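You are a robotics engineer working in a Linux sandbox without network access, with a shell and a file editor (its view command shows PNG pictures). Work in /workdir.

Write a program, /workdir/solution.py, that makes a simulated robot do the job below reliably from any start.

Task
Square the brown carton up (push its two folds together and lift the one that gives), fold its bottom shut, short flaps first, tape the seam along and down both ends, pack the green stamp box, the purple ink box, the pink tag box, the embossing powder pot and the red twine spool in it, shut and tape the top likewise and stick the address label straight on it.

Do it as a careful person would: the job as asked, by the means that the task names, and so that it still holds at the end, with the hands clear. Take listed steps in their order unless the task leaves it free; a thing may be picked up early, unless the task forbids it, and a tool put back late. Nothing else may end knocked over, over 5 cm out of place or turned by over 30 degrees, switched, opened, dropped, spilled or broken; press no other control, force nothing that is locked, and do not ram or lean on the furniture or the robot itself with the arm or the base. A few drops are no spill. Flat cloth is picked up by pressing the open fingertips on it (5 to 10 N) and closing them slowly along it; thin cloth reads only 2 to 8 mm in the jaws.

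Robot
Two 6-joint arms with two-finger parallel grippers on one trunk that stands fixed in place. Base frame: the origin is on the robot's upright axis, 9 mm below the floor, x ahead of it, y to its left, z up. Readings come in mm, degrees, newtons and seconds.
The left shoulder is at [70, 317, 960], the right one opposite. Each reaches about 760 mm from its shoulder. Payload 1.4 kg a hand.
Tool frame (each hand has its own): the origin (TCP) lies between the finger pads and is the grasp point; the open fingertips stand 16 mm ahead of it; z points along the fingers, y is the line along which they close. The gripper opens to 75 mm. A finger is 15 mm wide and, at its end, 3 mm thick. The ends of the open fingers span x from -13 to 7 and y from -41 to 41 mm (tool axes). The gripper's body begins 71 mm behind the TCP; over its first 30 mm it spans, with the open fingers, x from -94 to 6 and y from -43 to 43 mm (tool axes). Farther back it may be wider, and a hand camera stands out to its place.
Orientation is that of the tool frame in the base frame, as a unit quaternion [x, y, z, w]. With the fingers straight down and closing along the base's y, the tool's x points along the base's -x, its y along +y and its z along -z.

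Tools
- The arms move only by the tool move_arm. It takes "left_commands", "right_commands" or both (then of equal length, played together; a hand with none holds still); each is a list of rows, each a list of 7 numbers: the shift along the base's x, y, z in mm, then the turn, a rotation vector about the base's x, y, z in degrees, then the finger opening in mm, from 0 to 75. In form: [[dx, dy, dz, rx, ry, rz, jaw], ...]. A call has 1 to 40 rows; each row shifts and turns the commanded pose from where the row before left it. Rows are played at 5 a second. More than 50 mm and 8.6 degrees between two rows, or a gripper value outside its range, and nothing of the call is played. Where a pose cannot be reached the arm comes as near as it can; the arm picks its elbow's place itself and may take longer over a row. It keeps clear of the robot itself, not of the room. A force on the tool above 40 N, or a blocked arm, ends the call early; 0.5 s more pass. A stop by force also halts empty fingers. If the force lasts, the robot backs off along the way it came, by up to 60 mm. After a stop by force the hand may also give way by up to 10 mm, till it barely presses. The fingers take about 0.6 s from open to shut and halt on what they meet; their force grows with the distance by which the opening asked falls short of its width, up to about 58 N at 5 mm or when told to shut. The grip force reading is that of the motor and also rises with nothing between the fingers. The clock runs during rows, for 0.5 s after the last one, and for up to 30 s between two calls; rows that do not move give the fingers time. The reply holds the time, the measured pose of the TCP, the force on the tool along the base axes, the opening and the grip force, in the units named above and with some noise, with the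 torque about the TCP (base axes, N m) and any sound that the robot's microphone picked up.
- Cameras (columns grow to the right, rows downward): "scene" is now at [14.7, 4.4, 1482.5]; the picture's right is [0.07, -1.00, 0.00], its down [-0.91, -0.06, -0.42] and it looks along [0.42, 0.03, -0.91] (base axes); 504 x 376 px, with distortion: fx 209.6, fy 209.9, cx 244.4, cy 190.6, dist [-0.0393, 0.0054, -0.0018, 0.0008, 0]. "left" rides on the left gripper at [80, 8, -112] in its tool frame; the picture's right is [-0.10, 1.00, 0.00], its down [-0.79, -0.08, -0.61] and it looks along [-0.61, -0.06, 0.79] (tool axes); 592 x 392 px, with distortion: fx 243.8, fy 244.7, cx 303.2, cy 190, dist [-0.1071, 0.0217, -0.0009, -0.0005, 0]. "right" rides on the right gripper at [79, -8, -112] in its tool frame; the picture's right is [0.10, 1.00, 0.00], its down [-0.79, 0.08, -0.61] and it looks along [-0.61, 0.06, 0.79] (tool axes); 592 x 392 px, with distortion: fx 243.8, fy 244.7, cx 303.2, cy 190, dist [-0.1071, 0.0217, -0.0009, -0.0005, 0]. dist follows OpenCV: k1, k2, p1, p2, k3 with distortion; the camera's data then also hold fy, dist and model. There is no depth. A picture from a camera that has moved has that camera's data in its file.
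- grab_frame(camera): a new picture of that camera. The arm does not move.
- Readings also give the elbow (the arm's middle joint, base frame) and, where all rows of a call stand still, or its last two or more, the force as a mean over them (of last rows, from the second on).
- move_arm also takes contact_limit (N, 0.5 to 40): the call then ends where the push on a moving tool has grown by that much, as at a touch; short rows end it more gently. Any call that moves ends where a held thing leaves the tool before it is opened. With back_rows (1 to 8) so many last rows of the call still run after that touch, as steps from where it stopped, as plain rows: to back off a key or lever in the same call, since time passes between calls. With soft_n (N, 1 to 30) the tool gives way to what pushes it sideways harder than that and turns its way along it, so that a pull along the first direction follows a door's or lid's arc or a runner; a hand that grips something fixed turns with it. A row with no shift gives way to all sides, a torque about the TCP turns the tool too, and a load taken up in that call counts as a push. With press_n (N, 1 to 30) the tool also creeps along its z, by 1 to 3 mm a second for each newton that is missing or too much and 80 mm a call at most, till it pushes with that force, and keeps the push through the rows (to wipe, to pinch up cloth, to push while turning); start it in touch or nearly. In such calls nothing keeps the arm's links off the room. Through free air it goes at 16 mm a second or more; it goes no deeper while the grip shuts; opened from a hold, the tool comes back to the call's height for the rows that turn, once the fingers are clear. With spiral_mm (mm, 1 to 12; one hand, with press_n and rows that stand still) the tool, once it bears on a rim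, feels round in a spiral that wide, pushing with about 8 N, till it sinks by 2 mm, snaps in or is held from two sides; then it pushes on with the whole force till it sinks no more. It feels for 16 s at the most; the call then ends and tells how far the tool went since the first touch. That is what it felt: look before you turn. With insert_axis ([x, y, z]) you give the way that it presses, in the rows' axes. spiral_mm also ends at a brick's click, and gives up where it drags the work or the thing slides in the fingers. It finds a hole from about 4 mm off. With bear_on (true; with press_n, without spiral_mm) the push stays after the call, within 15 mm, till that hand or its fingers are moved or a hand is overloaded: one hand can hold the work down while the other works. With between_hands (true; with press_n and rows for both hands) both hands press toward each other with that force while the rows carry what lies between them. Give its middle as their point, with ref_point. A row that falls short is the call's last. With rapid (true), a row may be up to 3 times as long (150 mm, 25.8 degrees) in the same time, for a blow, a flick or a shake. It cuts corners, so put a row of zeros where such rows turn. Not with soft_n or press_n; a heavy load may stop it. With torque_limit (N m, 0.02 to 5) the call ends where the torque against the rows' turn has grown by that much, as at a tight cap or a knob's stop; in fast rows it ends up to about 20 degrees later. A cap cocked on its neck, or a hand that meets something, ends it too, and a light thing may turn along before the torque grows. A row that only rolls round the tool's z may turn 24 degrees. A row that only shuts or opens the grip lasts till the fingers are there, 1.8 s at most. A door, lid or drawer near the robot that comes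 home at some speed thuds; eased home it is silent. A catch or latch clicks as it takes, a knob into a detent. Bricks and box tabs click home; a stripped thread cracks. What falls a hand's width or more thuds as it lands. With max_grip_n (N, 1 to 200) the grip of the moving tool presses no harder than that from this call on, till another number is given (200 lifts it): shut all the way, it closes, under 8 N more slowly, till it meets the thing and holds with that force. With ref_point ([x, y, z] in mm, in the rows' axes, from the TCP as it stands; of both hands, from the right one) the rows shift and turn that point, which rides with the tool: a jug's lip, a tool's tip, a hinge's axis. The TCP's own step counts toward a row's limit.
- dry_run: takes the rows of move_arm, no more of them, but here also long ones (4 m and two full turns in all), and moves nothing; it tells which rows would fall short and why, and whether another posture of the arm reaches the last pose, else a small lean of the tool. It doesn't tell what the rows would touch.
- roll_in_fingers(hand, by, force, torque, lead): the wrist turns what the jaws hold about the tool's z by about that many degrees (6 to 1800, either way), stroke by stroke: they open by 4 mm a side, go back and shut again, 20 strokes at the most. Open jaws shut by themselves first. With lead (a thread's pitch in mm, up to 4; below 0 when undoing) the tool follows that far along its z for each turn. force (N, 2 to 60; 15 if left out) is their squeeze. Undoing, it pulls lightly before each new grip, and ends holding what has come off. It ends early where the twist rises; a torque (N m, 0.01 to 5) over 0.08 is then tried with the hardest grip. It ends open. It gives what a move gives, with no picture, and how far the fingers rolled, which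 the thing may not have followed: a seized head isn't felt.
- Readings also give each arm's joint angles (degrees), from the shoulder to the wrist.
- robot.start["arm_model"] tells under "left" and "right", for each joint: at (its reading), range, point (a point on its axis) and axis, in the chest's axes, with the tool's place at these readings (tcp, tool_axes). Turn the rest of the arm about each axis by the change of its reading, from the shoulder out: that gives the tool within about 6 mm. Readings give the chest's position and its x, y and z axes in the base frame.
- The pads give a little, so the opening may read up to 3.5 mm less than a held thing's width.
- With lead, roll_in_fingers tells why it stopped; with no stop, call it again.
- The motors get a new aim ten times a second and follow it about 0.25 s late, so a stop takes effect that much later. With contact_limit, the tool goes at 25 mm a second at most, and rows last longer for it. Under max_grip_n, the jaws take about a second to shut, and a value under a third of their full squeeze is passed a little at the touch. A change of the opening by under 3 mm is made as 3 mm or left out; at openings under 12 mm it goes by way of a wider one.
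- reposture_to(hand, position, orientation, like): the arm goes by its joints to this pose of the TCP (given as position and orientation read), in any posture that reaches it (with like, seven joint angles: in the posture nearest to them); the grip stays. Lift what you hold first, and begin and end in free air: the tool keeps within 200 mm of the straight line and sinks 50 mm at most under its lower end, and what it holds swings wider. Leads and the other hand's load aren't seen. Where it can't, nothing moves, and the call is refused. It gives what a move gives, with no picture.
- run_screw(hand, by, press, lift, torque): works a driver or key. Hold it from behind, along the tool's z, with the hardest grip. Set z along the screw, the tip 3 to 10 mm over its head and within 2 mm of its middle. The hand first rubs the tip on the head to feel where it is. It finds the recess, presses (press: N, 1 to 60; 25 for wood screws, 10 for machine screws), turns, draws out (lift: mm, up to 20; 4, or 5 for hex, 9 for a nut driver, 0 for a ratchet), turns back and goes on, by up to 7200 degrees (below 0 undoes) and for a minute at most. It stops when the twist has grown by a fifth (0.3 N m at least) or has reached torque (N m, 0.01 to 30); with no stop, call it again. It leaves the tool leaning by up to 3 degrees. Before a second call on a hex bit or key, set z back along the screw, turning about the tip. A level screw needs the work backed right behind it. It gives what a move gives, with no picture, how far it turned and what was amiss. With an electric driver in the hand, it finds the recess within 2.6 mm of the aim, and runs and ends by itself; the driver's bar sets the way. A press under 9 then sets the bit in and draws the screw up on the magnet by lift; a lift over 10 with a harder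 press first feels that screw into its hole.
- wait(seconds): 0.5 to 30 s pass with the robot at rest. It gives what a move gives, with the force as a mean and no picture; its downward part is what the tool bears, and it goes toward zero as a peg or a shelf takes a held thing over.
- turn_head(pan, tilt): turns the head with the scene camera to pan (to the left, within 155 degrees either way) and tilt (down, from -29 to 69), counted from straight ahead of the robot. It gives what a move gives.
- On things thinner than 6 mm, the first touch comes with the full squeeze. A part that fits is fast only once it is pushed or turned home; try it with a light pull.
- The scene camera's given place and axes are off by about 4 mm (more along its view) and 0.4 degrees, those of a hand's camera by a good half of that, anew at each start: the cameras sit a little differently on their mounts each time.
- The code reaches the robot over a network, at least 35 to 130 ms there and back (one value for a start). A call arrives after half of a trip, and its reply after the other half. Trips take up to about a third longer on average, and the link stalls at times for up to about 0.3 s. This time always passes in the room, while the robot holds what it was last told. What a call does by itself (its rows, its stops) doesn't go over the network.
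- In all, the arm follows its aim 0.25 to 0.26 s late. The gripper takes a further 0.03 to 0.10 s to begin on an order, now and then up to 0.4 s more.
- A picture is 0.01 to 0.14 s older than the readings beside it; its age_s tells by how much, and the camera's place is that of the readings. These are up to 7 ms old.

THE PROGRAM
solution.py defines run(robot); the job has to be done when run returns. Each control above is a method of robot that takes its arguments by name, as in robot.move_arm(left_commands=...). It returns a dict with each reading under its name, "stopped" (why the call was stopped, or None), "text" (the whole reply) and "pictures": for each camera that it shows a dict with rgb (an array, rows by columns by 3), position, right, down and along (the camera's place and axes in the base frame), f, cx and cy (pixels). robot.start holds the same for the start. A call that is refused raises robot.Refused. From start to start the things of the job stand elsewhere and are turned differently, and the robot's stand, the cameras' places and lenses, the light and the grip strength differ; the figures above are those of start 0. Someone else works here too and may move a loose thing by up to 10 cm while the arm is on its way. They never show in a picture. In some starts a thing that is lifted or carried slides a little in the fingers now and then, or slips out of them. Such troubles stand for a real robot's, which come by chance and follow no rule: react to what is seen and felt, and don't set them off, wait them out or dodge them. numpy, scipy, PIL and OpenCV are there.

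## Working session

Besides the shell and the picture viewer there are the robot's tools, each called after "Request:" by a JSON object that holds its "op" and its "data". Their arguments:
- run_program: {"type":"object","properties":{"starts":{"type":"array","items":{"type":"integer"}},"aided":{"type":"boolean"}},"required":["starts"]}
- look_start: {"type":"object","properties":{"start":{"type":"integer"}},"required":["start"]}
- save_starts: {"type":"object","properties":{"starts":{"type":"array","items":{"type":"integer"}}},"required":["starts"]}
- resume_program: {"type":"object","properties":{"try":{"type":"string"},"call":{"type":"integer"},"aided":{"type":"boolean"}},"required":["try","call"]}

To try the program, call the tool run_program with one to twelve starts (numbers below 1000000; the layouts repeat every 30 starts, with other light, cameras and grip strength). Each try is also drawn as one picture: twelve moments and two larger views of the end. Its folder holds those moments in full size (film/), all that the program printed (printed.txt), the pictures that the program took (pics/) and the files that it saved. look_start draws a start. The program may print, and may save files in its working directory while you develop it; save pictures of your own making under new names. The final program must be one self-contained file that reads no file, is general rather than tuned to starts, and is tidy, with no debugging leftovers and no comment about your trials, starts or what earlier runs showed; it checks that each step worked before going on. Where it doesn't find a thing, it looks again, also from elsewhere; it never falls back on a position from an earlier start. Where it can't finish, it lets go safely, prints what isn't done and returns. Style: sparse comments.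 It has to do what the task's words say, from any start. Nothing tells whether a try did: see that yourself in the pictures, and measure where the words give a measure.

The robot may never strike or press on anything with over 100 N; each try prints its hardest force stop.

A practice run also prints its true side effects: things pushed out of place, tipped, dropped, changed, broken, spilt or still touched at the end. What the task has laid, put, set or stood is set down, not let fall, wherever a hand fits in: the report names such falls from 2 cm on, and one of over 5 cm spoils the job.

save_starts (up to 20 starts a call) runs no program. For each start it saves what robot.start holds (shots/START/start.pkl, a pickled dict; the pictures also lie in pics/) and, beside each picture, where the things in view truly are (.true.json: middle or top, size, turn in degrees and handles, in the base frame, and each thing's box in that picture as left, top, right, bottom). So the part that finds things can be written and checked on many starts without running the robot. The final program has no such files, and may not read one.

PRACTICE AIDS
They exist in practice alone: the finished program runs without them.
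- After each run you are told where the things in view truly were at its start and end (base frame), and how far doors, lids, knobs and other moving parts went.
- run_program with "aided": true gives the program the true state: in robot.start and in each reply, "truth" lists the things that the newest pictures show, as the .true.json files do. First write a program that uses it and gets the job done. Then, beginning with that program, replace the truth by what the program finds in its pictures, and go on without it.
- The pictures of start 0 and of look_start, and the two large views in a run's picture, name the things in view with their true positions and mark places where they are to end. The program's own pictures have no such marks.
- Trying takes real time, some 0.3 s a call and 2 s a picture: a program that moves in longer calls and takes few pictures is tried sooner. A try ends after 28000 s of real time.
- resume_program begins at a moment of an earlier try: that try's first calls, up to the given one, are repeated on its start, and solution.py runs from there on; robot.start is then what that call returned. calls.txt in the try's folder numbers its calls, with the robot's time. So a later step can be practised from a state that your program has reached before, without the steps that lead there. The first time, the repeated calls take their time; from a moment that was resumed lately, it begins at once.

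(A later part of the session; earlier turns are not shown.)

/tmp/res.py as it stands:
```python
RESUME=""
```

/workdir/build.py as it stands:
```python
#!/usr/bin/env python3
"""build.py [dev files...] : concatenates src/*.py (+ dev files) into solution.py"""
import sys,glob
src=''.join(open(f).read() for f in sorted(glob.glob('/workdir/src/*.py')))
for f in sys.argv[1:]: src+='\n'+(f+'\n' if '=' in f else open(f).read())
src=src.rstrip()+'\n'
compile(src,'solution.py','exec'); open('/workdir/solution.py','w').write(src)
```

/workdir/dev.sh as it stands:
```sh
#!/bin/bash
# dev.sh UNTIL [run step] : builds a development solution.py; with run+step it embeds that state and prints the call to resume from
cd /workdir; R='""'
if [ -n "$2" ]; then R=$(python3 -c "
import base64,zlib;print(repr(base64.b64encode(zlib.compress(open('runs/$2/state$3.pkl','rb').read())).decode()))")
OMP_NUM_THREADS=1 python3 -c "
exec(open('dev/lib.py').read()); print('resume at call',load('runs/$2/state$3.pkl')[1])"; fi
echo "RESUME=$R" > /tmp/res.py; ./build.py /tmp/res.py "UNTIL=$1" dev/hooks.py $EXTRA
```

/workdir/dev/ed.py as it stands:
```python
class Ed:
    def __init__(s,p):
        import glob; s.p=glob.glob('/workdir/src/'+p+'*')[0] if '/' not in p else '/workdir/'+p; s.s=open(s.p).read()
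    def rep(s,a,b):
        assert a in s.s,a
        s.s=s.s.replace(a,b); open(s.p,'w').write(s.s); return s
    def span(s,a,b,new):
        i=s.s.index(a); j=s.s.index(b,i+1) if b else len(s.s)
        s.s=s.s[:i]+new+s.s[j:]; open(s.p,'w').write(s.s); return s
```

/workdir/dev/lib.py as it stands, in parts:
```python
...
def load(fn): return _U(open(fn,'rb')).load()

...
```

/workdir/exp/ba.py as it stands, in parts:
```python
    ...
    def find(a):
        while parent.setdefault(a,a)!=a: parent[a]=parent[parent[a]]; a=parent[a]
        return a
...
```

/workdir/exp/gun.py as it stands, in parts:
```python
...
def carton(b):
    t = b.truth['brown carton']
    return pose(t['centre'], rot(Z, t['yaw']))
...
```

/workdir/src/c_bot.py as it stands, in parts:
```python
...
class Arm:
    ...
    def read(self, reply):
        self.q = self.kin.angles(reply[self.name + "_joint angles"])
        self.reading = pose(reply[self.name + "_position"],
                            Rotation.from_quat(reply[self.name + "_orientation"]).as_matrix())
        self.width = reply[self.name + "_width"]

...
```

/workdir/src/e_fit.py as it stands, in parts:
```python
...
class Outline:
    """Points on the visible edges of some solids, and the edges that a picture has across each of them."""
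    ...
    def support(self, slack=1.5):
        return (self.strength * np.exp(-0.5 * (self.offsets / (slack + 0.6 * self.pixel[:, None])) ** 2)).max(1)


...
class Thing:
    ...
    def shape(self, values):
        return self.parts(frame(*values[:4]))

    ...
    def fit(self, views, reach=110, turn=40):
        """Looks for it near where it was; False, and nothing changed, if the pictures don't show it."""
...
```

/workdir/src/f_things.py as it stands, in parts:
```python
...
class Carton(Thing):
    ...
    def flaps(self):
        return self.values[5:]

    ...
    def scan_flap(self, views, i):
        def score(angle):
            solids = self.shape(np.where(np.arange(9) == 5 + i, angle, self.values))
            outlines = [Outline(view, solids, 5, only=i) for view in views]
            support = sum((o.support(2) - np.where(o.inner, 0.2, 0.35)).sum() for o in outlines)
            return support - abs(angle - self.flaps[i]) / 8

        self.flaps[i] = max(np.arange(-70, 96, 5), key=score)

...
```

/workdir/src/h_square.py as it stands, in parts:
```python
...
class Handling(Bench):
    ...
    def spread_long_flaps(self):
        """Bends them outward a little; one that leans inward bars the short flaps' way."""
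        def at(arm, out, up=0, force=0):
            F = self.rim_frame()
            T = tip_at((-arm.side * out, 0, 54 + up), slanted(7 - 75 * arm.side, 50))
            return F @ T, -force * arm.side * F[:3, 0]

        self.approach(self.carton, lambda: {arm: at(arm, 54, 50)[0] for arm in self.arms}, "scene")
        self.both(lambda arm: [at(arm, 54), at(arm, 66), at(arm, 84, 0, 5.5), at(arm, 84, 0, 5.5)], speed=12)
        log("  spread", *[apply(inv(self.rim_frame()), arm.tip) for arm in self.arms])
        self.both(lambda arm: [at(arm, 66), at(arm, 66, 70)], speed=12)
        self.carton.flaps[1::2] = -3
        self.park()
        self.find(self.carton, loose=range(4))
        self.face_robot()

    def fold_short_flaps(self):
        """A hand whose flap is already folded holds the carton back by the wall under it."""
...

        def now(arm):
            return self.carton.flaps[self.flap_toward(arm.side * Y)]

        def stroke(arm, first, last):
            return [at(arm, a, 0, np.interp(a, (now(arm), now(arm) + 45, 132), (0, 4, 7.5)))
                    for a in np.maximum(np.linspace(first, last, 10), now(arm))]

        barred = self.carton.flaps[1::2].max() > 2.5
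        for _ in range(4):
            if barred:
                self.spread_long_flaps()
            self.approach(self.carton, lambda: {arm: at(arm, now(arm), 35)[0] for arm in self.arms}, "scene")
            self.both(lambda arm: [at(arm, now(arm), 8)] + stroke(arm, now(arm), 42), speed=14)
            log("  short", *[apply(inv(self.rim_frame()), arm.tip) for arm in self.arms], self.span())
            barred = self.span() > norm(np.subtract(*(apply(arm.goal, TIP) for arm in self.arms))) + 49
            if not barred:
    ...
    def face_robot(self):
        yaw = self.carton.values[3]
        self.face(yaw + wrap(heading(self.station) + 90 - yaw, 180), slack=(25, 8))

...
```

```bash
cd /workdir && cat > /tmp/e.py <<'E'
exec(open('/workdir/dev/ed.py').read())
Ed('h_').rep("barred = self.carton.flaps[1::2].max() > 2.5","barred = self.carton.flaps[1::2].max() > 5.5").rep('''        self.find(self.carton, loose=range(4))
        self.face_robot()
''','''        self.find(self.carton, loose=range(4))
        if self.carton.flaps.min() > -25:
            self.face_robot()
''')
Ed('f_').rep("np.arange(-70, 96, 5)","np.arange(-105, 96, 5)")
E
python3 /tmp/e.py; ./dev.sh 9; cat dev/lib.py | head -30
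cat > /tmp/t.py <<'E'
exec(open('/workdir/dev/lib.py').read())
import glob,sys
for f in sys.argv[1:]:
    c,before,views,a,kw=load(f)
    if not kw.get('loose'): continue
    old=c.values.copy(); c.values=before.copy()
    for v in views: v.clear=np.ones(v.rgb.shape[:2],bool) if not hasattr(v,'clear') and False else v.clear
    c.fit(views,*a,**kw); print(f[-30:],old[5:].round(),c.values[5:].round())
E
OMP_NUM_THREADS=1 python3 /tmp/t.py runs/106_start255/f4{20,24,32,36,44,73,94}_carton.pkl
```

```text
import glob,pickle,json,sys,os,time
for _f in sorted(glob.glob('/workdir/src/*.py')): exec(compile(open(_f).read(),_f,'exec'))
np.set_printoptions(precision=1,suppress=True,linewidth=220)
def start_of(n): return pickle.load(open(f'/workdir/shots/{n%30}/start.pkl','rb'))
def truth_of(n): return {t['name']:t for c in ('scene','left','right') for t in json.load(open(f'/workdir/shots/{n%30}/pics/000_{c}.true.json'))['things']}
class _R: pass
def load047(n,sel=None):
    start,data=pickle.load(open(f'/workdir/runs/047_start{n}/cal.pkl','rb'))
    r=_R(); r.start=dict(start,pictures=start_of(n)['pictures']); bot=Bot(r); views=[]; truth={}
    for i,d in enumerate(data):
        k=(i-3)//2
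        for t in d['truth']: truth[t['name']]=t
        if sel is not None and 0<=k<20 and k not in sel: continue
        for a in bot.arms: a.__dict__.update(d['arms'][a.name])
        v=View(bot,d['cam'],d['pic']); v.k=k; v.truth={t['name']:t for t in d['truth']}; views.append(v)
    return bot,views,truth
S047=[1,3,7,8,12,16,22,25]
def cal047(n):
    bot,views,truth=load047(n); fn=f'/workdir/dev/cache/e{n}.pkl'
    if not os.path.exists(fn):
        global sightings
        _s=sightings; sightings=lambda v: pickle.load(open(f'/workdir/dev/cache/s{n}.pkl','rb'))
        pickle.dump(calibrate(bot,views),open(fn,'wb')); sightings=_s
    r=pickle.load(open(fn,'rb')); apply_errors(bot,views,r[0]); bot.marks=r[3]
    return bot,views,truth
def crop(v,p,r,size=300,im=None):
    c=v.project(vec(*p)); h=r*v.K[0,0]/norm(vec(*p)-v.eye)*1.15; s=size/2/h
    M=np.array([[s,0,size/2-s*c[0]],[0,s,size/2-s*c[1]]])
    return cv2.warpAffine(np.ascontiguousarray(v.rgb[...,::-1]) if im is None else im,M,(size,size),flags=cv2.INTER_CUBIC),M
def mont(ims,cols,fn='/workdir/v/m.png'):
s/106_start255/f420_carton.pkl [ 23.  -6. -36.  -3.] [ 23.  -6. -36.  -3.]
s/106_start255/f424_carton.pkl [  7.  -7. -33.  -3.] [  7.  -7. -33.  -3.]
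s/106_start255/f432_carton.pkl [ 10.  -7. -16.  -2.] [ 10.  -7. -16.  -2.]
s/106_start255/f436_carton.pkl [ 11.  -6. -16.  -2.] [ 11.  -6. -16.  -2.]
s/106_start255/f444_carton.pkl [86. -5. 68. -4.] [86. -5. 68. -4.]
s/106_start255/f473_carton.pkl [75. -7. 83. 30.] [-100.   -7.   83.   30.]
s/106_start255/f494_carton.pkl [82. 45. 89. 45.] [-100.   45.   89.   45.]
```

```bash
cd /workdir && cat > /tmp/t.py <<'E'
exec(open('/workdir/dev/lib.py').read())
import glob,sys
for f in sys.argv[1:]:
    c,before,views,a,kw=load(f); i=0; out=[]
    for angle in range(-110,96,10):
        solids = c.shape(np.where(np.arange(9) == 5 + i, angle, c.values))
        outlines = [Outline(view, solids, 5, only=i) for view in views]
        out.append('%d:%d'%(angle,sum((o.support(2) - np.where(o.inner, 0.2, 0.35)).sum() for o in outlines)))
    print(f[-15:],before[5],' '.join(out))
E
OMP_NUM_THREADS=1 python3 /tmp/t.py runs/106_start255/f4{20,24,44}_carton.pkl runs/100_start218/f452_carton.pkl runs/106_start219/f4{0,1}*_carton.pkl | head -9; sed -n 60,95p src/e_fit.py
```

```text
f420_carton.pkl 67.0 -110:-30 -100:-14 -90:-7 -80:-15 -70:-12 -60:-9 -50:-11 -40:-14 -30:-15 -20:-7 -10:-5 0:-1 10:3 20:5 30:-3 40:1 50:-6 60:-8 70:-8 80:-4 90:0
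f424_carton.pkl -20.0 -110:-24 -100:-8 -90:-17 -80:-16 -70:-14 -60:-12 -50:-13 -40:-8 -30:-7 -20:-10 -10:-9 0:0 10:2 20:-4 30:-8 40:-9 50:-14 60:-9 70:-8 80:-7 90:-7
f444_carton.pkl 67.0 -110:-27 -100:-15 -90:-6 -80:3 -70:-8 -60:-5 -50:-6 -40:-8 -30:1 -20:-2 -10:-7 0:-1 10:-2 20:-3 30:-11 40:-9 50:-12 60:-15 70:-6 80:-4 90:2
f452_carton.pkl 67.0 -110:-20 -100:-18 -90:-17 -80:-9 -70:16 -60:-1 -50:-5 -40:-5 -30:8 -20:10 -10:2 0:6 10:5 20:6 30:-7 40:-12 50:-10 60:-2 70:-10 80:-3 90:-3
f401_carton.pkl 67.0 -110:-35 -100:-37 -90:-35 -80:-36 -70:-35 -60:-38 -50:-37 -40:-40 -30:-38 -20:-37 -10:-28 0:-14 10:-15 20:-7 30:3 40:9 50:30 60:31 70:44 80:35 90:27
f403_carton.pkl 65.95811750557787 -110:-12 -100:-12 -90:-12 -80:-13 -70:-13 -60:-16 -50:-16 -40:-16 -30:-15 -20:-15 -10:-13 0:-9 10:-9 20:-2 30:7 40:6 50:7 60:9 70:16 80:15 90:11
f408_carton.pkl 66.58032804189352 -110:-11 -100:-10 -90:-9 -80:-14 -70:-14 -60:-14 -50:-14 -40:-15 -30:-15 -20:-15 -10:-14 0:-10 10:7 20:6 30:4 40:5 50:7 60:12 70:18 80:9 90:8
f412_carton.pkl 67.00838333288192 -110:-21 -100:-23 -90:-24 -80:-28 -70:-29 -60:-32 -50:-33 -40:-34 -30:-34 -20:-34 -10:-32 0:-23 10:-1 20:-1 30:8 40:9 50:12 60:22 70:37 80:22 90:18
        back = inv(self.pose)
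        half = self.half * (1 if self.form is CUBE else vec(0.85, 0.85, 1))
        origin, way = apply(back, eye), (points - eye) @ back[:3, :3].T + 1e-9
        near, far = ((-np.sign(way) * half - origin) / way).max(-1), ((np.sign(way) * half - origin) / way).min(-1)
        return np.where((near < far) & (far > 0), near, np.inf)

    def gap(self, balls):
        local = abs(apply(inv(self.pose), balls[..., :3]))
        if self.form is DRUM:
            local[..., 0], local[..., 1] = norm(local[..., :2]), 0
        outside = local - self.half
        return norm(np.maximum(outside, 0)) + np.minimum(outside.max(-1), 0) - balls[..., 3]


class Outline:
    """Points on the visible edges of some solids, and the edges that a picture has across each of them."""

    def __init__(self, view, solids, reach=None, only=None):
        self.view = view
        corners, rows, first = np.vstack([solid.corners for solid in solids]), [], 0
        local = (corners - view.eye) @ axes(corners.mean(0) - view.eye, X + Y)
        flat = np.float32(500 * local[:, :2] / np.maximum(local[:, 2:], 1))
        for k, solid in enumerate(solids):
            hull = first + cv2.convexHull(flat[first:first + len(solid.corners)], returnPoints=False)[:, 0]
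            first += len(solid.corners)
            for a, b in zip(hull, np.roll(hull, -1)) if solid.colour and only in (None, k) else ():
                n = round(norm(corners[a] - corners[b]) / np.clip(solid.half.max() / 10, 3, 7))
                rows += [(k, a, b, 2 * i + 1, 2 * n) for i in range(n)]
        owner, a, b, share, whole = np.array(rows, int).reshape(-1, 5).T
        edge = corners[b] - corners[a]
        points = corners[a] + edge * (share / whole)[:, None]
        outward = np.cross(edge, points - view.eye)
        outward /= norm(outward)[:, None]
        inner = np.zeros(len(points), bool)
        seen = view.sees(points) if reach else ~inner
        for k, solid in enumerate(solids):
```

View /workdir/runs/106_start255/f424_carton.jpg

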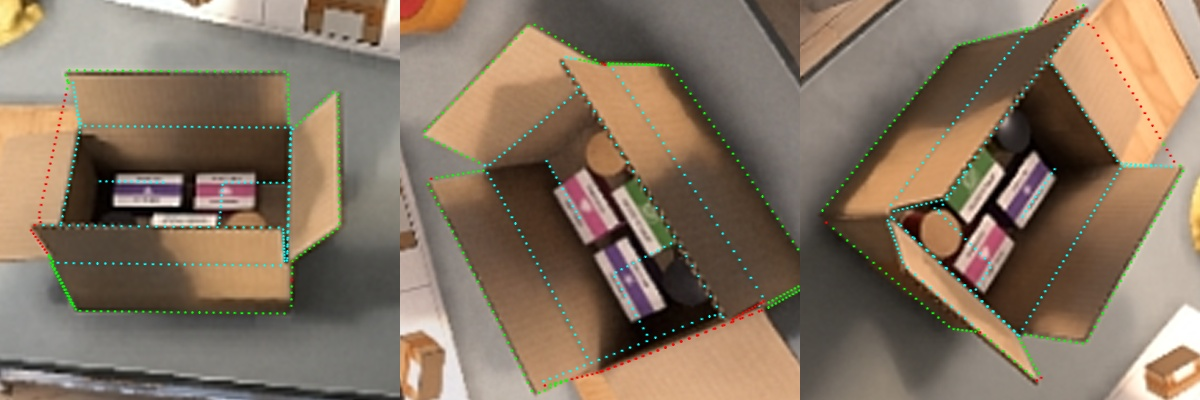

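```bash
cd /workdir
./final.py; cp solution.py old/final_107.py; grep -n -E "log\(|snap\(|truth|open\(|pickle" solution.py; grep -n "#" solution.py; md5sum solution.py; sed -n 1,25p solution.py
```

```text
unused run
unused __missing__
2325 lines; longest 120
701:        self.log = np.log(cv2.GaussianBlur(np.float32(rgb), (0, 0), 0.7) + 4)
126:# ---------------------------------------------------------------- arm geometry
250:# ---------------------------------------------------------------- motion
495:# ---------------------------------------------------------------- self-calibration
675:# ---------------------------------------------------------------- fitting shapes to pictures
925:# ---------------------------------------------------------------- the things
1072:# ---------------------------------------------------------------- the bench
1263:# ---------------------------------------------------------------- handling the carton
1743:# ---------------------------------------------------------------- taping
2028:# ---------------------------------------------------------------- packing
2201:# ---------------------------------------------------------------- the label
143a8edcd7ba79aa19317888688b33ed  solution.py
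"""Squares a flat carton up, tapes its bottom, packs five goods, tapes its top and labels it."""

import itertools
import math
from functools import cached_property, partial

import cv2
import numpy as np
from scipy.linalg import block_diag
from scipy.optimize import least_squares
from scipy.sparse import coo_matrix
from scipy.sparse.csgraph import connected_components
from scipy.spatial.transform import Rotation

X, Y, Z = np.eye(3)


def vec(*v):
    return np.array(v, float)


def unit(v):
    return np.asarray(v, float) / np.linalg.norm(v)
```

Request:
{"op": "run_program", "data": {"starts": [260,261,262,263,264,265,266,267,268,269,270,271]}}

```text
start 260: the program ran to its end; ended at 1160 s after 578 calls; force stops 0; side effects: none; picture: runs/107_start260/film.png
truly, at the start (base frame, mm): brown carton middle [415.0, 203.0, 741.0], turned -60.0 degrees; green stamp box middle [517.0, 477.0, 760.0], turned -91.0 degrees; brown carton inside top [376.0, 180.0, 818.0], turned -60.0 degrees; purple ink box middle [429.0, 478.0, 758.0], turned -91.0 degrees; pink tag box middle [339.0, 479.0, 756.0], turned -91.0 degrees; embossing powder pot middle [475.0, 396.0, 764.0], turned -91.0 degrees; red twine spool middle [380.0, 397.0, 765.0], turned -91.0 degrees; address label middle [474.0, -327.0, 814.0], turned -70.0 degrees; brown carton back bottom flap middle [414.0, 28.0, 750.0], turned to 0.0 degrees (shut 90.0, open 0.0); brown carton front bottom flap middle [338.0, 158.0, 741.0], turned to 0.0 degrees (shut 90.0, open 0.0); brown carton left bottom flap middle [326.0, 186.0, 747.0], turned to 0.0 degrees (shut 90.0, open 0.0); brown carton back wall middle [491.0, 73.0, 750.0], turned to 178.0 degrees (shut 90.0, open 0.0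); brown carton left wall middle [399.0, 229.0, 747.0], turned to 2.0 degrees (shut 90.0, open 0.0); order goods board middle [425.0, 442.0, 744.0], turned -91.0 degrees; red tape gun middle [516.0, -134.0, 768.0], turned 0.0 degrees; brown carton left top flap middle [473.0, 272.0, 747.0], turned to 0.0 degrees (shut 90.0, open 0.0)
truly, at the end (base frame, mm): brown carton middle [498.0, 1.0, 792.0], turned -147.0 degrees; address label middle [472.0, 38.0, 844.0], turned -56.0 degrees; brown carton back top flap middle [435.0, 98.0, 842.0], turned to 90.0 degrees (shut 90.0, open 0.0)
truly, parts that move: brown carton back bottom flap turns from 90 (shut) to 0 (open) degrees: 0 at the start, -1.5 to 90.6 on the way, 89.9 at the end; brown carton front bottom flap turns from 90 (shut) to 0 (open) degrees: 0 at the start, -1.1 to 90.3 on the way, 89.9 at the end; brown carton left bottom flap turns from 90 (shut) to 0 (open) degrees: 0 at the start, 0 to 100.6 on the way, 89.7 at the end; brown carton back wall turns from 90 (shut) to 0 (open) degrees: 178 at the start, 45 to 178 on the way, 90.2 at the end; brown carton left wall turns from 90 (shut) to 0 (open) degrees: 2 at the start, 2 to 108.5 on the way, 89.8 at the end; brown carton left top flap turns from 90 (shut) to 0 (open) degrees: 0 at the start, -96.1 to 97 on the way, 89.8 at the end; brown carton front top flap turns from 90 (shut) to 0 (open) degrees: 0 at the start, -1.2 to 90.3 on the way, 90.1 at the end; brown carton back top flap turns from 90 (shut) to 0 (open) degrees: 0 at the start, -1.1 to 90.8 on the way, 90 at the end
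The carton is packed, taped and labelled.

start 261: the program ran to its end; ended at 1129 s after 598 calls; force stops 0; side effects: none; picture: runs/107_start261/film.png
truly, at the start (base frame, mm): brown carton middle [409.0, -39.0, 742.0], turned -98.0 degrees; green stamp box middle [493.0, 350.0, 761.0], turned -43.0 degrees; brown carton inside top [365.0, -33.0, 818.0], turned -98.0 degrees; purple ink box middle [433.0, 285.0, 759.0], turned -43.0 degrees; pink tag box middle [371.0, 220.0, 757.0], turned -43.0 degrees; embossing powder pot middle [524.0, 263.0, 765.0], turned -43.0 degrees; red twine spool middle [459.0, 193.0, 766.0], turned -43.0 degrees; brown carton front bottom flap middle [321.0, -27.0, 742.0], turned to 0.0 degrees (shut 90.0, open 0.0); brown carton left bottom flap middle [329.0, 2.0, 748.0], turned to 0.0 degrees (shut 90.0, open 0.0); brown carton back bottom flap middle [301.0, -176.0, 751.0], turned to 0.0 degrees (shut 90.0, open 0.0); brown carton left wall middle [413.0, -9.0, 748.0], turned to 2.0 degrees (shut 90.0, open 0.0); brown carton back wall middle [389.0, -188.0, 751.0], turned to 178.0 degrees (shut 90.0, open 0.0); brown carton front top flap middle [497.0, -51.0, 742.0], turned to 0.0 degrees (shut 90.0, open 0.0); brown carton left top flap middle [498.0, -21.0, 748.0], turned to 0.0 degrees (shut 90.0, open 0.0); brown carton back top flap middle [477.0, -199.0, 751.0], turned to 0.0 degrees (shut 90.0, open 0.0); red tape gun middle [392.0, -358.0, 769.0], turned -20.0 degrees
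truly, at the end (base frame, mm): brown carton middle [534.0, -102.0, 793.0], turned -151.0 degrees; address label middle [510.0, -65.0, 845.0], turned -61.0 degrees
truly, parts that move: brown carton front bottom flap turns from 90 (shut) to 0 (open) degrees: 0 at the start, -0.8 to 90.3 on the way, 89.9 at the end; brown carton left bottom flap turns from 90 (shut) to 0 (open) degrees: 0 at the start, 0 to 100.7 on the way, 89.7 at the end; brown carton back bottom flap turns from 90 (shut) to 0 (open) degrees: 0 at the start, -1.2 to 90.5 on the way, 89.9 at the end; brown carton left wall turns from 90 (shut) to 0 (open) degrees: 2 at the start, 2 to 106.5 on the way, 89.6 at the end; brown carton back wall turns from 90 (shut) to 0 (open) degrees: 178 at the start, 45 to 178 on the way, 90.4 at the end; brown carton front top flap turns from 90 (shut) to 0 (open) degrees: 0 at the start, 0 to 90.3 on the way, 90.1 at the end; brown carton left top flap turns from 90 (shut) to 0 (open) degrees: 0 at the start, -93.6 to 97.6 on the way, 89.8 at the end; brown carton back top flap turns from 90 (shut) to 0 (open) degrees: 0 at the start, -1.2 to 90.8 on the way, 89.7 at the end
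The carton is packed, taped and labelled.

start 262: the program ran to its end; ended at 1139 s after 609 calls; force stops 0; side effects: none; picture: runs/107_start262/film.png
truly, at the start (base frame, mm): brown carton middle [427.0, 162.0, 742.0], turned -1.0 degrees; green stamp box middle [511.0, 445.0, 762.0], turned -84.0 degrees; brown carton inside top [426.0, 117.0, 819.0], turned -1.0 degrees; purple ink box middle [423.0, 436.0, 760.0], turned -84.0 degrees; pink tag box middle [334.0, 427.0, 758.0], turned -84.0 degrees; embossing powder pot middle [477.0, 360.0, 766.0], turned -84.0 degrees; red twine spool middle [383.0, 350.0, 767.0], turned -84.0 degrees; address label middle [491.0, -367.0, 816.0], turned -91.0 degrees; brown carton left bottom flap middle [396.0, 78.0, 749.0], turned to 0.0 degrees (shut 90.0, open 0.0); brown carton front bottom flap middle [426.0, 73.0, 742.0], turned to 0.0 degrees (shut 90.0, open 0.0); brown carton left wall middle [397.0, 162.0, 749.0], turned to 2.0 degrees (shut 90.0, open 0.0); brown carton left top flap middle [398.0, 247.0, 749.0], turned to 0.0 degrees (shut 90.0, open 0.0); red tape gun middle [515.0, -185.0, 770.0], turned 6.0 degrees; brown carton front top flap middle [428.0, 251.0, 742.0], turned to 0.0 degrees (shut 90.0, open 0.0); brown carton back bottom flap middle [576.0, 71.0, 752.0], turned to 0.0 degrees (shut 90.0, open 0.0); order goods board middle [423.0, 400.0, 746.0], turned -84.0 degrees
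truly, at the end (base frame, mm): brown carton middle [492.0, -33.0, 794.0], turned -148.0 degrees; address label middle [474.0, 5.0, 846.0], turned -57.0 degrees
truly, parts that move: brown carton left bottom flap turns from 90 (shut) to 0 (open) degrees: 0 at the start, 0 to 98 on the way, 89.7 at the end; brown carton front bottom flap turns from 90 (shut) to 0 (open) degrees: 0 at the start, -1.2 to 90.3 on the way, 90 at the end; brown carton left wall turns from 90 (shut) to 0 (open) degrees: 2 at the start, 2 to 111 on the way, 89.8 at the end; brown carton left top flap turns from 90 (shut) to 0 (open) degrees: 0 at the start, -97.2 to 97.7 on the way, 89.7 at the end; brown carton front top flap turns from 90 (shut) to 0 (open) degrees: 0 at the start, -1 to 90.3 on the way, 90 at the end; brown carton back bottom flap turns from 90 (shut) to 0 (open) degrees: 0 at the start, -1.5 to 90.5 on the way, 89.8 at the end; brown carton back wall turns from 90 (shut) to 0 (open) degrees: 178 at the start, 45 to 178 on the way, 90.2 at the end; brown carton back top flap turns from 90 (shut) to 0 (open) degrees: 0 at the start, -0.9 to 90.8 on the way, 90 at the end
The carton is packed, taped and labelled.

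start 263: the program ran to its end; ended at 1205 s after 620 calls; force stops 0; side effects: none; picture: runs/107_start263/film.png
truly, at the start (base frame, mm): brown carton middle [413.0, 216.0, 747.0], turned -67.0 degrees; green stamp box middle [441.0, 412.0, 766.0], turned -172.0 degrees; brown carton inside top [373.0, 198.0, 824.0], turned -67.0 degrees; purple ink box middle [429.0, 499.0, 764.0], turned -172.0 degrees; pink tag box middle [417.0, 589.0, 762.0], turned -172.0 degrees; embossing powder pot middle [354.0, 443.0, 770.0], turned -172.0 degrees; red twine spool middle [341.0, 537.0, 771.0], turned -172.0 degrees; address label middle [570.0, -276.0, 820.0], turned -61.0 degrees; brown carton back bottom flap middle [391.0, 43.0, 756.0], turned to 0.0 degrees (shut 90.0, open 0.0); brown carton front bottom flap middle [332.0, 181.0, 747.0], turned to 0.0 degrees (shut 90.0, open 0.0); brown carton left bottom flap middle [324.0, 210.0, 753.0], turned to 0.0 degrees (shut 90.0, open 0.0); brown carton back wall middle [473.0, 78.0, 756.0], turned to 178.0 degrees (shut 90.0, open 0.0); order goods board middle [393.0, 499.0, 750.0], turned -172.0 degrees; brown carton left wall middle [402.0, 243.0, 753.0], turned to 2.0 degrees (shut 90.0, open 0.0); red tape gun middle [481.0, -89.0, 774.0], turned 5.0 degrees; brown carton back top flap middle [554.0, 113.0, 756.0], turned to 0.0 degrees (shut 90.0, open 0.0)
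truly, at the end (base frame, mm): brown carton middle [491.0, 61.0, 798.0], turned -140.0 degrees; address label middle [461.0, 95.0, 850.0], turned -50.0 degrees; brown carton back top flap middle [416.0, 149.0, 848.0], turned to 89.9 degrees (shut 90.0, open 0.0); brown carton right top flap middle [389.0, 75.0, 844.0], turned to 89.8 degrees (shut 90.0, open 0.0)
truly, parts that move: brown carton back bottom flap turns from 90 (shut) to 0 (open) degrees: 0 at the start, -2.6 to 90.5 on the way, 89.9 at the end; brown carton front bottom flap turns from 90 (shut) to 0 (open) degrees: 0 at the start, -3.6 to 90.3 on the way, 89.9 at the end; brown carton left bottom flap turns from 90 (shut) to 0 (open) degrees: 0 at the start, 0 to 98 on the way, 89.7 at the end; brown carton back wall turns from 90 (shut) to 0 (open) degrees: 178 at the start, 45 to 178 on the way, 90.3 at the end; brown carton left wall turns from 90 (shut) to 0 (open) degrees: 2 at the start, 2 to 135 on the way, 89.7 at the end; brown carton back top flap turns from 90 (shut) to 0 (open) degrees: 0 at the start, -1.6 to 90.7 on the way, 89.9 at the end; brown carton left top flap turns from 90 (shut) to 0 (open) degrees: 0 at the start, -99.7 to 97.2 on the way, 89.8 at the end; brown carton front top flap turns from 90 (shut) to 0 (open) degrees: 0 at the start, 0 to 90.3 on the way, 90.1 at the end
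The carton is packed, taped and labelled.

start 264: the program ran to its end; ended at 1190 s after 610 calls; force stops 0; side effects: none; picture: runs/107_start264/film.png
truly, at the start (base frame, mm): green stamp box middle [395.0, 324.0, 754.0], turned 125.0 degrees; brown carton inside top [488.0, 153.0, 812.0], turned -82.0 degrees; purple ink box middle [467.0, 375.0, 752.0], turned 125.0 degrees; pink tag box middle [540.0, 428.0, 750.0], turned 125.0 degrees; embossing powder pot middle [382.0, 415.0, 758.0], turned 125.0 degrees; red twine spool middle [459.0, 471.0, 759.0], turned 125.0 degrees; address label middle [668.0, -333.0, 808.0], turned -83.0 degrees; brown carton back bottom flap middle [464.0, -2.0, 744.0], turned to 0.0 degrees (shut 90.0, open 0.0); brown carton right bottom flap middle [472.0, -31.0, 737.0], turned to -0.0 degrees (shut 90.0, open 0.0); brown carton front bottom flap middle [444.0, 147.0, 735.0], turned to 0.0 degrees (shut 90.0, open 0.0); brown carton left bottom flap middle [443.0, 177.0, 741.0], turned to 0.0 degrees (shut 90.0, open 0.0); brown carton back wall middle [552.0, 10.0, 744.0], turned to 178.0 degrees (shut 90.0, open 0.0); brown carton left wall middle [528.0, 189.0, 741.0], turned to 2.0 degrees (shut 90.0, open 0.0); order goods board middle [449.0, 407.0, 738.0], turned 125.0 degrees; brown carton back top flap middle [640.0, 23.0, 744.0], turned to 0.0 degrees (shut 90.0, open 0.0); red tape gun middle [606.0, -149.0, 762.0], turned 4.0 degrees
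truly, at the end (base frame, mm): brown carton middle [527.0, -42.0, 786.0], turned -145.0 degrees; address label middle [492.0, -6.0, 839.0], turned -54.0 degrees
truly, parts that move: brown carton back bottom flap turns from 90 (shut) to 0 (open) degrees: 0 at the start, -0.5 to 90.5 on the way, 90 at the end; brown carton right bottom flap turns from 90 (shut) to 0 (open) degrees: -0 at the start, -0 to 97.4 on the way, 89.7 at the end; brown carton front bottom flap turns from 90 (shut) to 0 (open) degrees: 0 at the start, -0.2 to 90.3 on the way, 89.9 at the end; brown carton left bottom flap turns from 90 (shut) to 0 (open) degrees: 0 at the start, 0 to 97.3 on the way, 89.7 at the end; brown carton back wall turns from 90 (shut) to 0 (open) degrees: 178 at the start, 45 to 178 on the way, 90.2 at the end; brown carton left wall turns from 90 (shut) to 0 (open) degrees: 2 at the start, 2 to 114.5 on the way, 89.8 at the end; brown carton back top flap turns from 90 (shut) to 0 (open) degrees: 0 at the start, -1.3 to 90.6 on the way, 89.7 at the end; brown carton left top flap turns from 90 (shut) to 0 (open) degrees: 0 at the start, -97.5 to 95.3 on the way, 89.7 at the end
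The carton is packed, taped and labelled.

start 265: the program ran to its end; ended at 1158 s after 588 calls; force stops 0; side effects: none; picture: runs/107_start265/film.png
truly, at the start (base frame, mm): brown carton middle [468.0, 289.0, 734.0], turned -68.0 degrees; green stamp box middle [323.0, 593.0, 753.0], turned 62.0 degrees; brown carton inside top [426.0, 272.0, 811.0], turned -68.0 degrees; purple ink box middle [401.0, 552.0, 751.0], turned 62.0 degrees; pink tag box middle [480.0, 510.0, 749.0], turned 62.0 degrees; embossing powder pot middle [398.0, 646.0, 757.0], turned 62.0 degrees; red twine spool middle [482.0, 602.0, 758.0], turned 62.0 degrees; address label middle [622.0, -203.0, 808.0], turned -82.0 degrees; brown carton back bottom flap middle [443.0, 117.0, 743.0], turned to 0.0 degrees (shut 90.0, open 0.0); order goods board middle [421.0, 582.0, 737.0], turned 62.0 degrees; brown carton front bottom flap middle [385.0, 255.0, 734.0], turned to 0.0 degrees (shut 90.0, open 0.0); brown carton left bottom flap middle [378.0, 285.0, 741.0], turned to 0.0 degrees (shut 90.0, open 0.0); brown carton back wall middle [525.0, 151.0, 743.0], turned to 178.0 degrees (shut 90.0, open 0.0); red tape gun middle [564.0, -64.0, 761.0], turned 11.0 degrees; brown carton left wall middle [456.0, 317.0, 741.0], turned to 2.0 degrees (shut 90.0, open 0.0); brown carton back top flap middle [607.0, 184.0, 743.0], turned to 0.0 degrees (shut 90.0, open 0.0)
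truly, at the end (base frame, mm): brown carton middle [505.0, 57.0, 785.0], turned -142.0 degrees; address label middle [479.0, 91.0, 838.0], turned -52.0 degrees
truly, parts that move: brown carton back bottom flap turns from 90 (shut) to 0 (open) degrees: 0 at the start, 0 to 90.5 on the way, 89.7 at the end; brown carton front bottom flap turns from 90 (shut) to 0 (open) degrees: 0 at the start, 0 to 90.3 on the way, 90 at the end; brown carton left bottom flap turns from 90 (shut) to 0 (open) degrees: 0 at the start, 0 to 98.1 on the way, 89.7 at the end; brown carton back wall turns from 90 (shut) to 0 (open) degrees: 178 at the start, 45 to 178 on the way, 90.3 at the end; brown carton left wall turns from 90 (shut) to 0 (open) degrees: 2 at the start, 2 to 135 on the way, 89.7 at the end; brown carton back top flap turns from 90 (shut) to 0 (open) degrees: 0 at the start, -1.5 to 90.8 on the way, 89.7 at the end; brown carton left top flap turns from 90 (shut) to 0 (open) degrees: 0 at the start, -97.6 to 97.5 on the way, 89.8 at the end; brown carton front top flap turns from 90 (shut) to 0 (open) degrees: 0 at the start, 0 to 90.3 on the way, 90.1 at the end
The carton is packed, taped and labelled.

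start 266: the program ran to its end; ended at 1194 s after 597 calls; force stops 0; side effects: none; picture: runs/107_start266/film.png
truly, at the start (base frame, mm): brown carton middle [426.0, 127.0, 743.0], turned -91.0 degrees; green stamp box middle [287.0, 346.0, 762.0], turned 115.0 degrees; brown carton inside top [382.0, 128.0, 820.0], turned -91.0 degrees; purple ink box middle [367.0, 383.0, 760.0], turned 115.0 degrees; pink tag box middle [449.0, 420.0, 758.0], turned 115.0 degrees; embossing powder pot middle [291.0, 438.0, 766.0], turned 115.0 degrees; red twine spool middle [378.0, 477.0, 767.0], turned 115.0 degrees; address label middle [578.0, -385.0, 816.0], turned -60.0 degrees; brown carton back bottom flap middle [334.0, -21.0, 752.0], turned to 0.0 degrees (shut 90.0, open 0.0); order goods board middle [356.0, 417.0, 746.0], turned 115.0 degrees; brown carton back wall middle [423.0, -23.0, 752.0], turned to 178.0 degrees (shut 90.0, open 0.0); brown carton front bottom flap middle [337.0, 129.0, 743.0], turned to 0.0 degrees (shut 90.0, open 0.0); brown carton left bottom flap middle [342.0, 159.0, 749.0], turned to 0.0 degrees (shut 90.0, open 0.0); brown carton left wall middle [427.0, 157.0, 749.0], turned to 2.0 degrees (shut 90.0, open 0.0); brown carton back top flap middle [512.0, -25.0, 752.0], turned to 0.0 degrees (shut 90.0, open 0.0); brown carton front top flap middle [515.0, 125.0, 743.0], turned to 0.0 degrees (shut 90.0, open 0.0)
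truly, at the end (base frame, mm): brown carton middle [504.0, -26.0, 794.0], turned -145.0 degrees; address label middle [475.0, 7.0, 847.0], turned -54.0 degrees; brown carton back top flap middle [436.0, 68.0, 844.0], turned to 89.8 degrees (shut 90.0, open 0.0)
truly, parts that move: brown carton back bottom flap turns from 90 (shut) to 0 (open) degrees: 0 at the start, -0.4 to 90.5 on the way, 89.8 at the end; brown carton back wall turns from 90 (shut) to 0 (open) degrees: 178 at the start, 45 to 178 on the way, 90.3 at the end; brown carton front bottom flap turns from 90 (shut) to 0 (open) degrees: 0 at the start, -0.8 to 90.3 on the way, 89.9 at the end; brown carton left bottom flap turns from 90 (shut) to 0 (open) degrees: 0 at the start, 0 to 97.1 on the way, 89.7 at the end; brown carton left wall turns from 90 (shut) to 0 (open) degrees: 2 at the start, 2 to 108.4 on the way, 89.7 at the end; brown carton back top flap turns from 90 (shut) to 0 (open) degrees: 0 at the start, -0.9 to 90.6 on the way, 89.8 at the end; brown carton front top flap turns from 90 (shut) to 0 (open) degrees: 0 at the start, -1.1 to 90.3 on the way, 90 at the end; brown carton left top flap turns from 90 (shut) to 0 (open) degrees: 0 at the start, -92.5 to 95 on the way, 89.7 at the end
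The carton is packed, taped and labelled.

start 267: the program ran to its end; ended at 1267 s after 624 calls; force stops 0; side effects: none; picture: runs/107_start267/film.png
truly, at the start (base frame, mm): brown carton middle [433.0, -76.0, 751.0], turned -101.0 degrees; green stamp box middle [448.0, 135.0, 770.0], turned 122.0 degrees; brown carton inside top [390.0, -68.0, 828.0], turned -101.0 degrees; purple ink box middle [522.0, 182.0, 768.0], turned 122.0 degrees; pink tag box middle [598.0, 230.0, 766.0], turned 122.0 degrees; embossing powder pot middle [439.0, 227.0, 774.0], turned 122.0 degrees; red twine spool middle [520.0, 278.0, 775.0], turned 122.0 degrees; address label middle [292.0, -565.0, 825.0], turned -82.0 degrees; label feeder middle [318.0, -562.0, 787.0], turned -82.0 degrees; red tape gun middle [384.0, -397.0, 778.0], turned -13.0 degrees; brown carton right bottom flap middle [316.0, -237.0, 754.0], turned to -0.0 degrees (shut 90.0, open 0.0); brown carton right wall middle [400.0, -253.0, 754.0], turned to 2.0 degrees (shut 90.0, open 0.0); brown carton back bottom flap middle [318.0, -207.0, 760.0], turned to 0.0 degrees (shut 90.0, open 0.0); brown carton back wall middle [405.0, -223.0, 760.0], turned to 178.0 degrees (shut 90.0, open 0.0); brown carton back top flap middle [493.0, -240.0, 760.0], turned to 0.0 degrees (shut 90.0, open 0.0); order goods board middle [506.0, 215.0, 754.0], turned 122.0 degrees
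truly, at the end (base frame, mm): brown carton middle [545.0, -121.0, 802.0], turned -149.0 degrees; address label middle [517.0, -85.0, 855.0], turned -58.0 degrees
truly, parts that move: brown carton right bottom flap turns from 90 (shut) to 0 (open) degrees: -0 at the start, -0 to 90 on the way, 89.7 at the end; brown carton right wall turns from 90 (shut) to 0 (open) degrees: 2 at the start, 2 to 135 on the way, 89.7 at the end; brown carton back bottom flap turns from 90 (shut) to 0 (open) degrees: 0 at the start, -1.6 to 90.3 on the way, 89.9 at the end; brown carton back wall turns from 90 (shut) to 0 (open) degrees: 178 at the start, 45 to 178 on the way, 90.3 at the end; brown carton back top flap turns from 90 (shut) to 0 (open) degrees: 0 at the start, -1.2 to 90.9 on the way, 89.6 at the end; brown carton front bottom flap turns from 90 (shut) to 0 (open) degrees: 0 at the start, -0.8 to 90.3 on the way, 89.9 at the end; brown carton left bottom flap turns from 90 (shut) to 0 (open) degrees: 0 at the start, 0 to 95 on the way, 89.7 at the end; brown carton left wall turns from 90 (shut) to 0 (open) degrees: 2 at the start, 2 to 112.8 on the way, 89.7 at the end
The carton is packed, taped and labelled.

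start 268: the program ran to its end; ended at 1150 s after 588 calls; force stops 0; side effects: none; picture: runs/107_start268/film.png
truly, at the start (base frame, mm): brown carton middle [482.0, -6.0, 735.0], turned -90.0 degrees; green stamp box middle [578.0, 224.0, 754.0], turned -147.0 degrees; brown carton inside top [437.0, -6.0, 811.0], turned -90.0 degrees; purple ink box middle [530.0, 297.0, 752.0], turned -147.0 degrees; pink tag box middle [480.0, 372.0, 750.0], turned -147.0 degrees; embossing powder pot middle [487.0, 213.0, 758.0], turned -147.0 degrees; red twine spool middle [434.0, 293.0, 759.0], turned -147.0 degrees; address label middle [478.0, -535.0, 808.0], turned -72.0 degrees; label feeder middle [502.0, -527.0, 770.0], turned -72.0 degrees; red tape gun middle [476.0, -329.0, 762.0], turned 0.0 degrees; brown carton right bottom flap middle [396.0, -186.0, 737.0], turned to -0.0 degrees (shut 90.0, open 0.0); brown carton back bottom flap middle [392.0, -156.0, 744.0], turned to 0.0 degrees (shut 90.0, open 0.0); brown carton back wall middle [481.0, -156.0, 744.0], turned to 178.0 degrees (shut 90.0, open 0.0); order goods board middle [498.0, 281.0, 738.0], turned -147.0 degrees
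truly, at the end (base frame, mm): brown carton middle [532.0, -97.0, 786.0], turned -150.0 degrees; address label middle [507.0, -56.0, 838.0], turned -60.0 degrees
truly, parts that move: brown carton right bottom flap turns from 90 (shut) to 0 (open) degrees: -0 at the start, -0 to 100.7 on the way, 89.7 at the end; brown carton back bottom flap turns from 90 (shut) to 0 (open) degrees: 0 at the start, -1.5 to 90.6 on the way, 89.8 at the end; brown carton back wall turns from 90 (shut) to 0 (open) degrees: 178 at the start, 45 to 178 on the way, 90.3 at the end; brown carton left bottom flap turns from 90 (shut) to 0 (open) degrees: 0 at the start, 0 to 100.8 on the way, 89.7 at the end; brown carton front bottom flap turns from 90 (shut) to 0 (open) degrees: 0 at the start, -1.4 to 90.3 on the way, 89.8 at the end; brown carton left wall turns from 90 (shut) to 0 (open) degrees: 2 at the start, 2 to 112.1 on the way, 89.7 at the end; brown carton back top flap turns from 90 (shut) to 0 (open) degrees: 0 at the start, -1.1 to 90.8 on the way, 89.7 at the end; brown carton left top flap turns from 90 (shut) to 0 (open) degrees: 0 at the start, -93.1 to 98.6 on the way, 89.7 at the end
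The carton is packed, taped and labelled.

start 269: the program ran to its end; ended at 1136 s after 578 calls; force stops 0; side effects: none; picture: runs/107_start269/film.png
truly, at the start (base frame, mm): brown carton middle [390.0, 239.0, 743.0], turned -60.0 degrees; green stamp box middle [318.0, 425.0, 762.0], turned -174.0 degrees; brown carton inside top [351.0, 216.0, 819.0], turned -60.0 degrees; purple ink box middle [309.0, 513.0, 760.0], turned -174.0 degrees; pink tag box middle [300.0, 602.0, 758.0], turned -174.0 degrees; embossing powder pot middle [232.0, 459.0, 766.0], turned -174.0 degrees; red twine spool middle [223.0, 553.0, 767.0], turned -174.0 degrees; address label middle [513.0, -282.0, 816.0], turned -62.0 degrees; brown carton back bottom flap middle [389.0, 65.0, 752.0], turned to 0.0 degrees (shut 90.0, open 0.0); order goods board middle [273.0, 513.0, 746.0], turned -174.0 degrees; brown carton left wall middle [374.0, 265.0, 749.0], turned to 2.0 degrees (shut 90.0, open 0.0); brown carton left bottom flap middle [301.0, 222.0, 749.0], turned to 0.0 degrees (shut 90.0, open 0.0); brown carton front bottom flap middle [313.0, 194.0, 743.0], turned to 0.0 degrees (shut 90.0, open 0.0); brown carton left top flap middle [448.0, 308.0, 749.0], turned to 0.0 degrees (shut 90.0, open 0.0); brown carton back wall middle [465.0, 110.0, 752.0], turned to 178.0 degrees (shut 90.0, open 0.0); red tape gun middle [476.0, -116.0, 770.0], turned 16.0 degrees
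truly, at the end (base frame, mm): brown carton middle [497.0, 47.0, 794.0], turned -139.0 degrees; address label middle [466.0, 82.0, 847.0], turned -49.0 degrees; brown carton back top flap middle [421.0, 134.0, 844.0], turned to 89.7 degrees (shut 90.0, open 0.0); brown carton right top flap middle [394.0, 60.0, 841.0], turned to 89.8 degrees (shut 90.0, open 0.0)
truly, parts that move: brown carton back bottom flap turns from 90 (shut) to 0 (open) degrees: 0 at the start, -2.2 to 90.5 on the way, 89.9 at the end; brown carton left wall turns from 90 (shut) to 0 (open) degrees: 2 at the start, 2 to 111.3 on the way, 89.8 at the end; brown carton left bottom flap turns from 90 (shut) to 0 (open) degrees: 0 at the start, 0 to 97.2 on the way, 89.7 at the end; brown carton front bottom flap turns from 90 (shut) to 0 (open) degrees: 0 at the start, -1.5 to 90.3 on the way, 89.8 at the end; brown carton left top flap turns from 90 (shut) to 0 (open) degrees: 0 at the start, -94.2 to 96.6 on the way, 89.8 at the end; brown carton back wall turns from 90 (shut) to 0 (open) degrees: 178 at the start, 45 to 178 on the way, 90.2 at the end; brown carton front top flap turns from 90 (shut) to 0 (open) degrees: 0 at the start, -0.2 to 90.3 on the way, 90.1 at the end; brown carton right bottom flap turns from 90 (shut) to 0 (open) degrees: -0 at the start, -0 to 97.9 on the way, 89.7 at the end
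The carton is packed, taped and labelled.

start 270: the program ran to its end; ended at 1214 s after 625 calls; force stops 0; side effects: none; picture: runs/107_start270/film.png
truly, at the start (base frame, mm): green stamp box middle [577.0, 557.0, 753.0], turned -91.0 degrees; brown carton inside top [423.0, 256.0, 811.0], turned -70.0 degrees; purple ink box middle [489.0, 559.0, 751.0], turned -91.0 degrees; pink tag box middle [399.0, 561.0, 749.0], turned -91.0 degrees; embossing powder pot middle [533.0, 476.0, 757.0], turned -91.0 degrees; red twine spool middle [438.0, 478.0, 758.0], turned -91.0 degrees; address label middle [540.0, -255.0, 808.0], turned -82.0 degrees; brown carton back bottom flap middle [434.0, 100.0, 743.0], turned to 0.0 degrees (shut 90.0, open 0.0); brown carton front bottom flap middle [382.0, 241.0, 734.0], turned to 0.0 degrees (shut 90.0, open 0.0); red tape gun middle [529.0, -58.0, 761.0], turned 1.0 degrees; brown carton back wall middle [517.0, 131.0, 743.0], turned to 178.0 degrees (shut 90.0, open 0.0); brown carton left bottom flap middle [375.0, 270.0, 741.0], turned to 0.0 degrees (shut 90.0, open 0.0); brown carton left wall middle [455.0, 300.0, 741.0], turned to 2.0 degrees (shut 90.0, open 0.0); brown carton back top flap middle [600.0, 162.0, 743.0], turned to 0.0 degrees (shut 90.0, open 0.0); label feeder middle [566.0, -252.0, 770.0], turned -82.0 degrees; order goods board middle [484.0, 523.0, 737.0], turned -91.0 degrees
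truly, at the end (base frame, mm): brown carton middle [498.0, 75.0, 786.0], turned -141.0 degrees; address label middle [466.0, 108.0, 838.0], turned -51.0 degrees
truly, parts that move: brown carton back bottom flap turns from 90 (shut) to 0 (open) degrees: 0 at the start, -0.9 to 90.5 on the way, 89.7 at the end; brown carton front bottom flap turns from 90 (shut) to 0 (open) degrees: 0 at the start, -0.9 to 90.3 on the way, 89.7 at the end; brown carton back wall turns from 90 (shut) to 0 (open) degrees: 178 at the start, 45 to 178 on the way, 90.2 at the end; brown carton left bottom flap turns from 90 (shut) to 0 (open) degrees: 0 at the start, 0 to 98.6 on the way, 89.7 at the end; brown carton left wall turns from 90 (shut) to 0 (open) degrees: 2 at the start, 2 to 106.9 on the way, 89.8 at the end; brown carton back top flap turns from 90 (shut) to 0 (open) degrees: 0 at the start, -12.1 to 90.7 on the way, 90 at the end; brown carton left top flap turns from 90 (shut) to 0 (open) degrees: 0 at the start, -97.3 to 96.6 on the way, 89.8 at the end; brown carton front top flap turns from 90 (shut) to 0 (open) degrees: 0 at the start, -19.2 to 90.3 on the way, 90.1 at the end
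The carton is packed, taped and labelled.

start 271: the program ran to its end; ended at 1202 s after 628 calls; force stops 0; side effects: none; picture: runs/107_start271/film.png
truly, at the start (base frame, mm): green stamp box middle [542.0, 563.0, 763.0], turned -65.0 degrees; brown carton inside top [463.0, 190.0, 821.0], turned -71.0 degrees; purple ink box middle [462.0, 526.0, 761.0], turned -65.0 degrees; pink tag box middle [381.0, 487.0, 759.0], turned -65.0 degrees; embossing powder pot middle [539.0, 471.0, 767.0], turned -65.0 degrees; red twine spool middle [453.0, 430.0, 768.0], turned -65.0 degrees; address label middle [549.0, -327.0, 817.0], turned -72.0 degrees; brown carton back bottom flap middle [469.0, 34.0, 753.0], turned to 0.0 degrees (shut 90.0, open 0.0); brown carton right bottom flap middle [482.0, 7.0, 747.0], turned to -0.0 degrees (shut 90.0, open 0.0); brown carton front bottom flap middle [421.0, 176.0, 744.0], turned to 0.0 degrees (shut 90.0, open 0.0); brown carton left bottom flap middle [415.0, 206.0, 751.0], turned to 0.0 degrees (shut 90.0, open 0.0); brown carton back wall middle [553.0, 63.0, 753.0], turned to 178.0 degrees (shut 90.0, open 0.0); brown carton left wall middle [496.0, 233.0, 751.0], turned to 2.0 degrees (shut 90.0, open 0.0); red tape gun middle [547.0, -137.0, 771.0], turned 8.0 degrees; order goods board middle [474.0, 491.0, 747.0], turned -65.0 degrees; brown carton back top flap middle [637.0, 91.0, 753.0], turned to 0.0 degrees (shut 90.0, open 0.0)
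truly, at the end (base frame, mm): brown carton middle [506.0, -15.0, 795.0], turned -149.0 degrees; address label middle [482.0, 20.0, 848.0], turned -59.0 degrees
truly, parts that move: brown carton back bottom flap turns from 90 (shut) to 0 (open) degrees: 0 at the start, 0 to 90.5 on the way, 89.6 at the end; brown carton right bottom flap turns from 90 (shut) to 0 (open) degrees: -0 at the start, -0 to 98.9 on the way, 89.7 at the end; brown carton front bottom flap turns from 90 (shut) to 0 (open) degrees: 0 at the start, 0 to 90.3 on the way, 89.7 at the end; brown carton left bottom flap turns from 90 (shut) to 0 (open) degrees: 0 at the start, 0 to 97.8 on the way, 89.7 at the end; brown carton back wall turns from 90 (shut) to 0 (open) degrees: 178 at the start, 45 to 178 on the way, 90.2 at the end; brown carton left wall turns from 90 (shut) to 0 (open) degrees: 2 at the start, 2 to 107.8 on the way, 89.8 at the end; brown carton back top flap turns from 90 (shut) to 0 (open) degrees: 0 at the start, -1.3 to 90.7 on the way, 90.1 at the end; brown carton left top flap turns from 90 (shut) to 0 (open) degrees: 0 at the start, -97.2 to 96.7 on the way, 89.8 at the end
The carton is packed, taped and labelled.
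```

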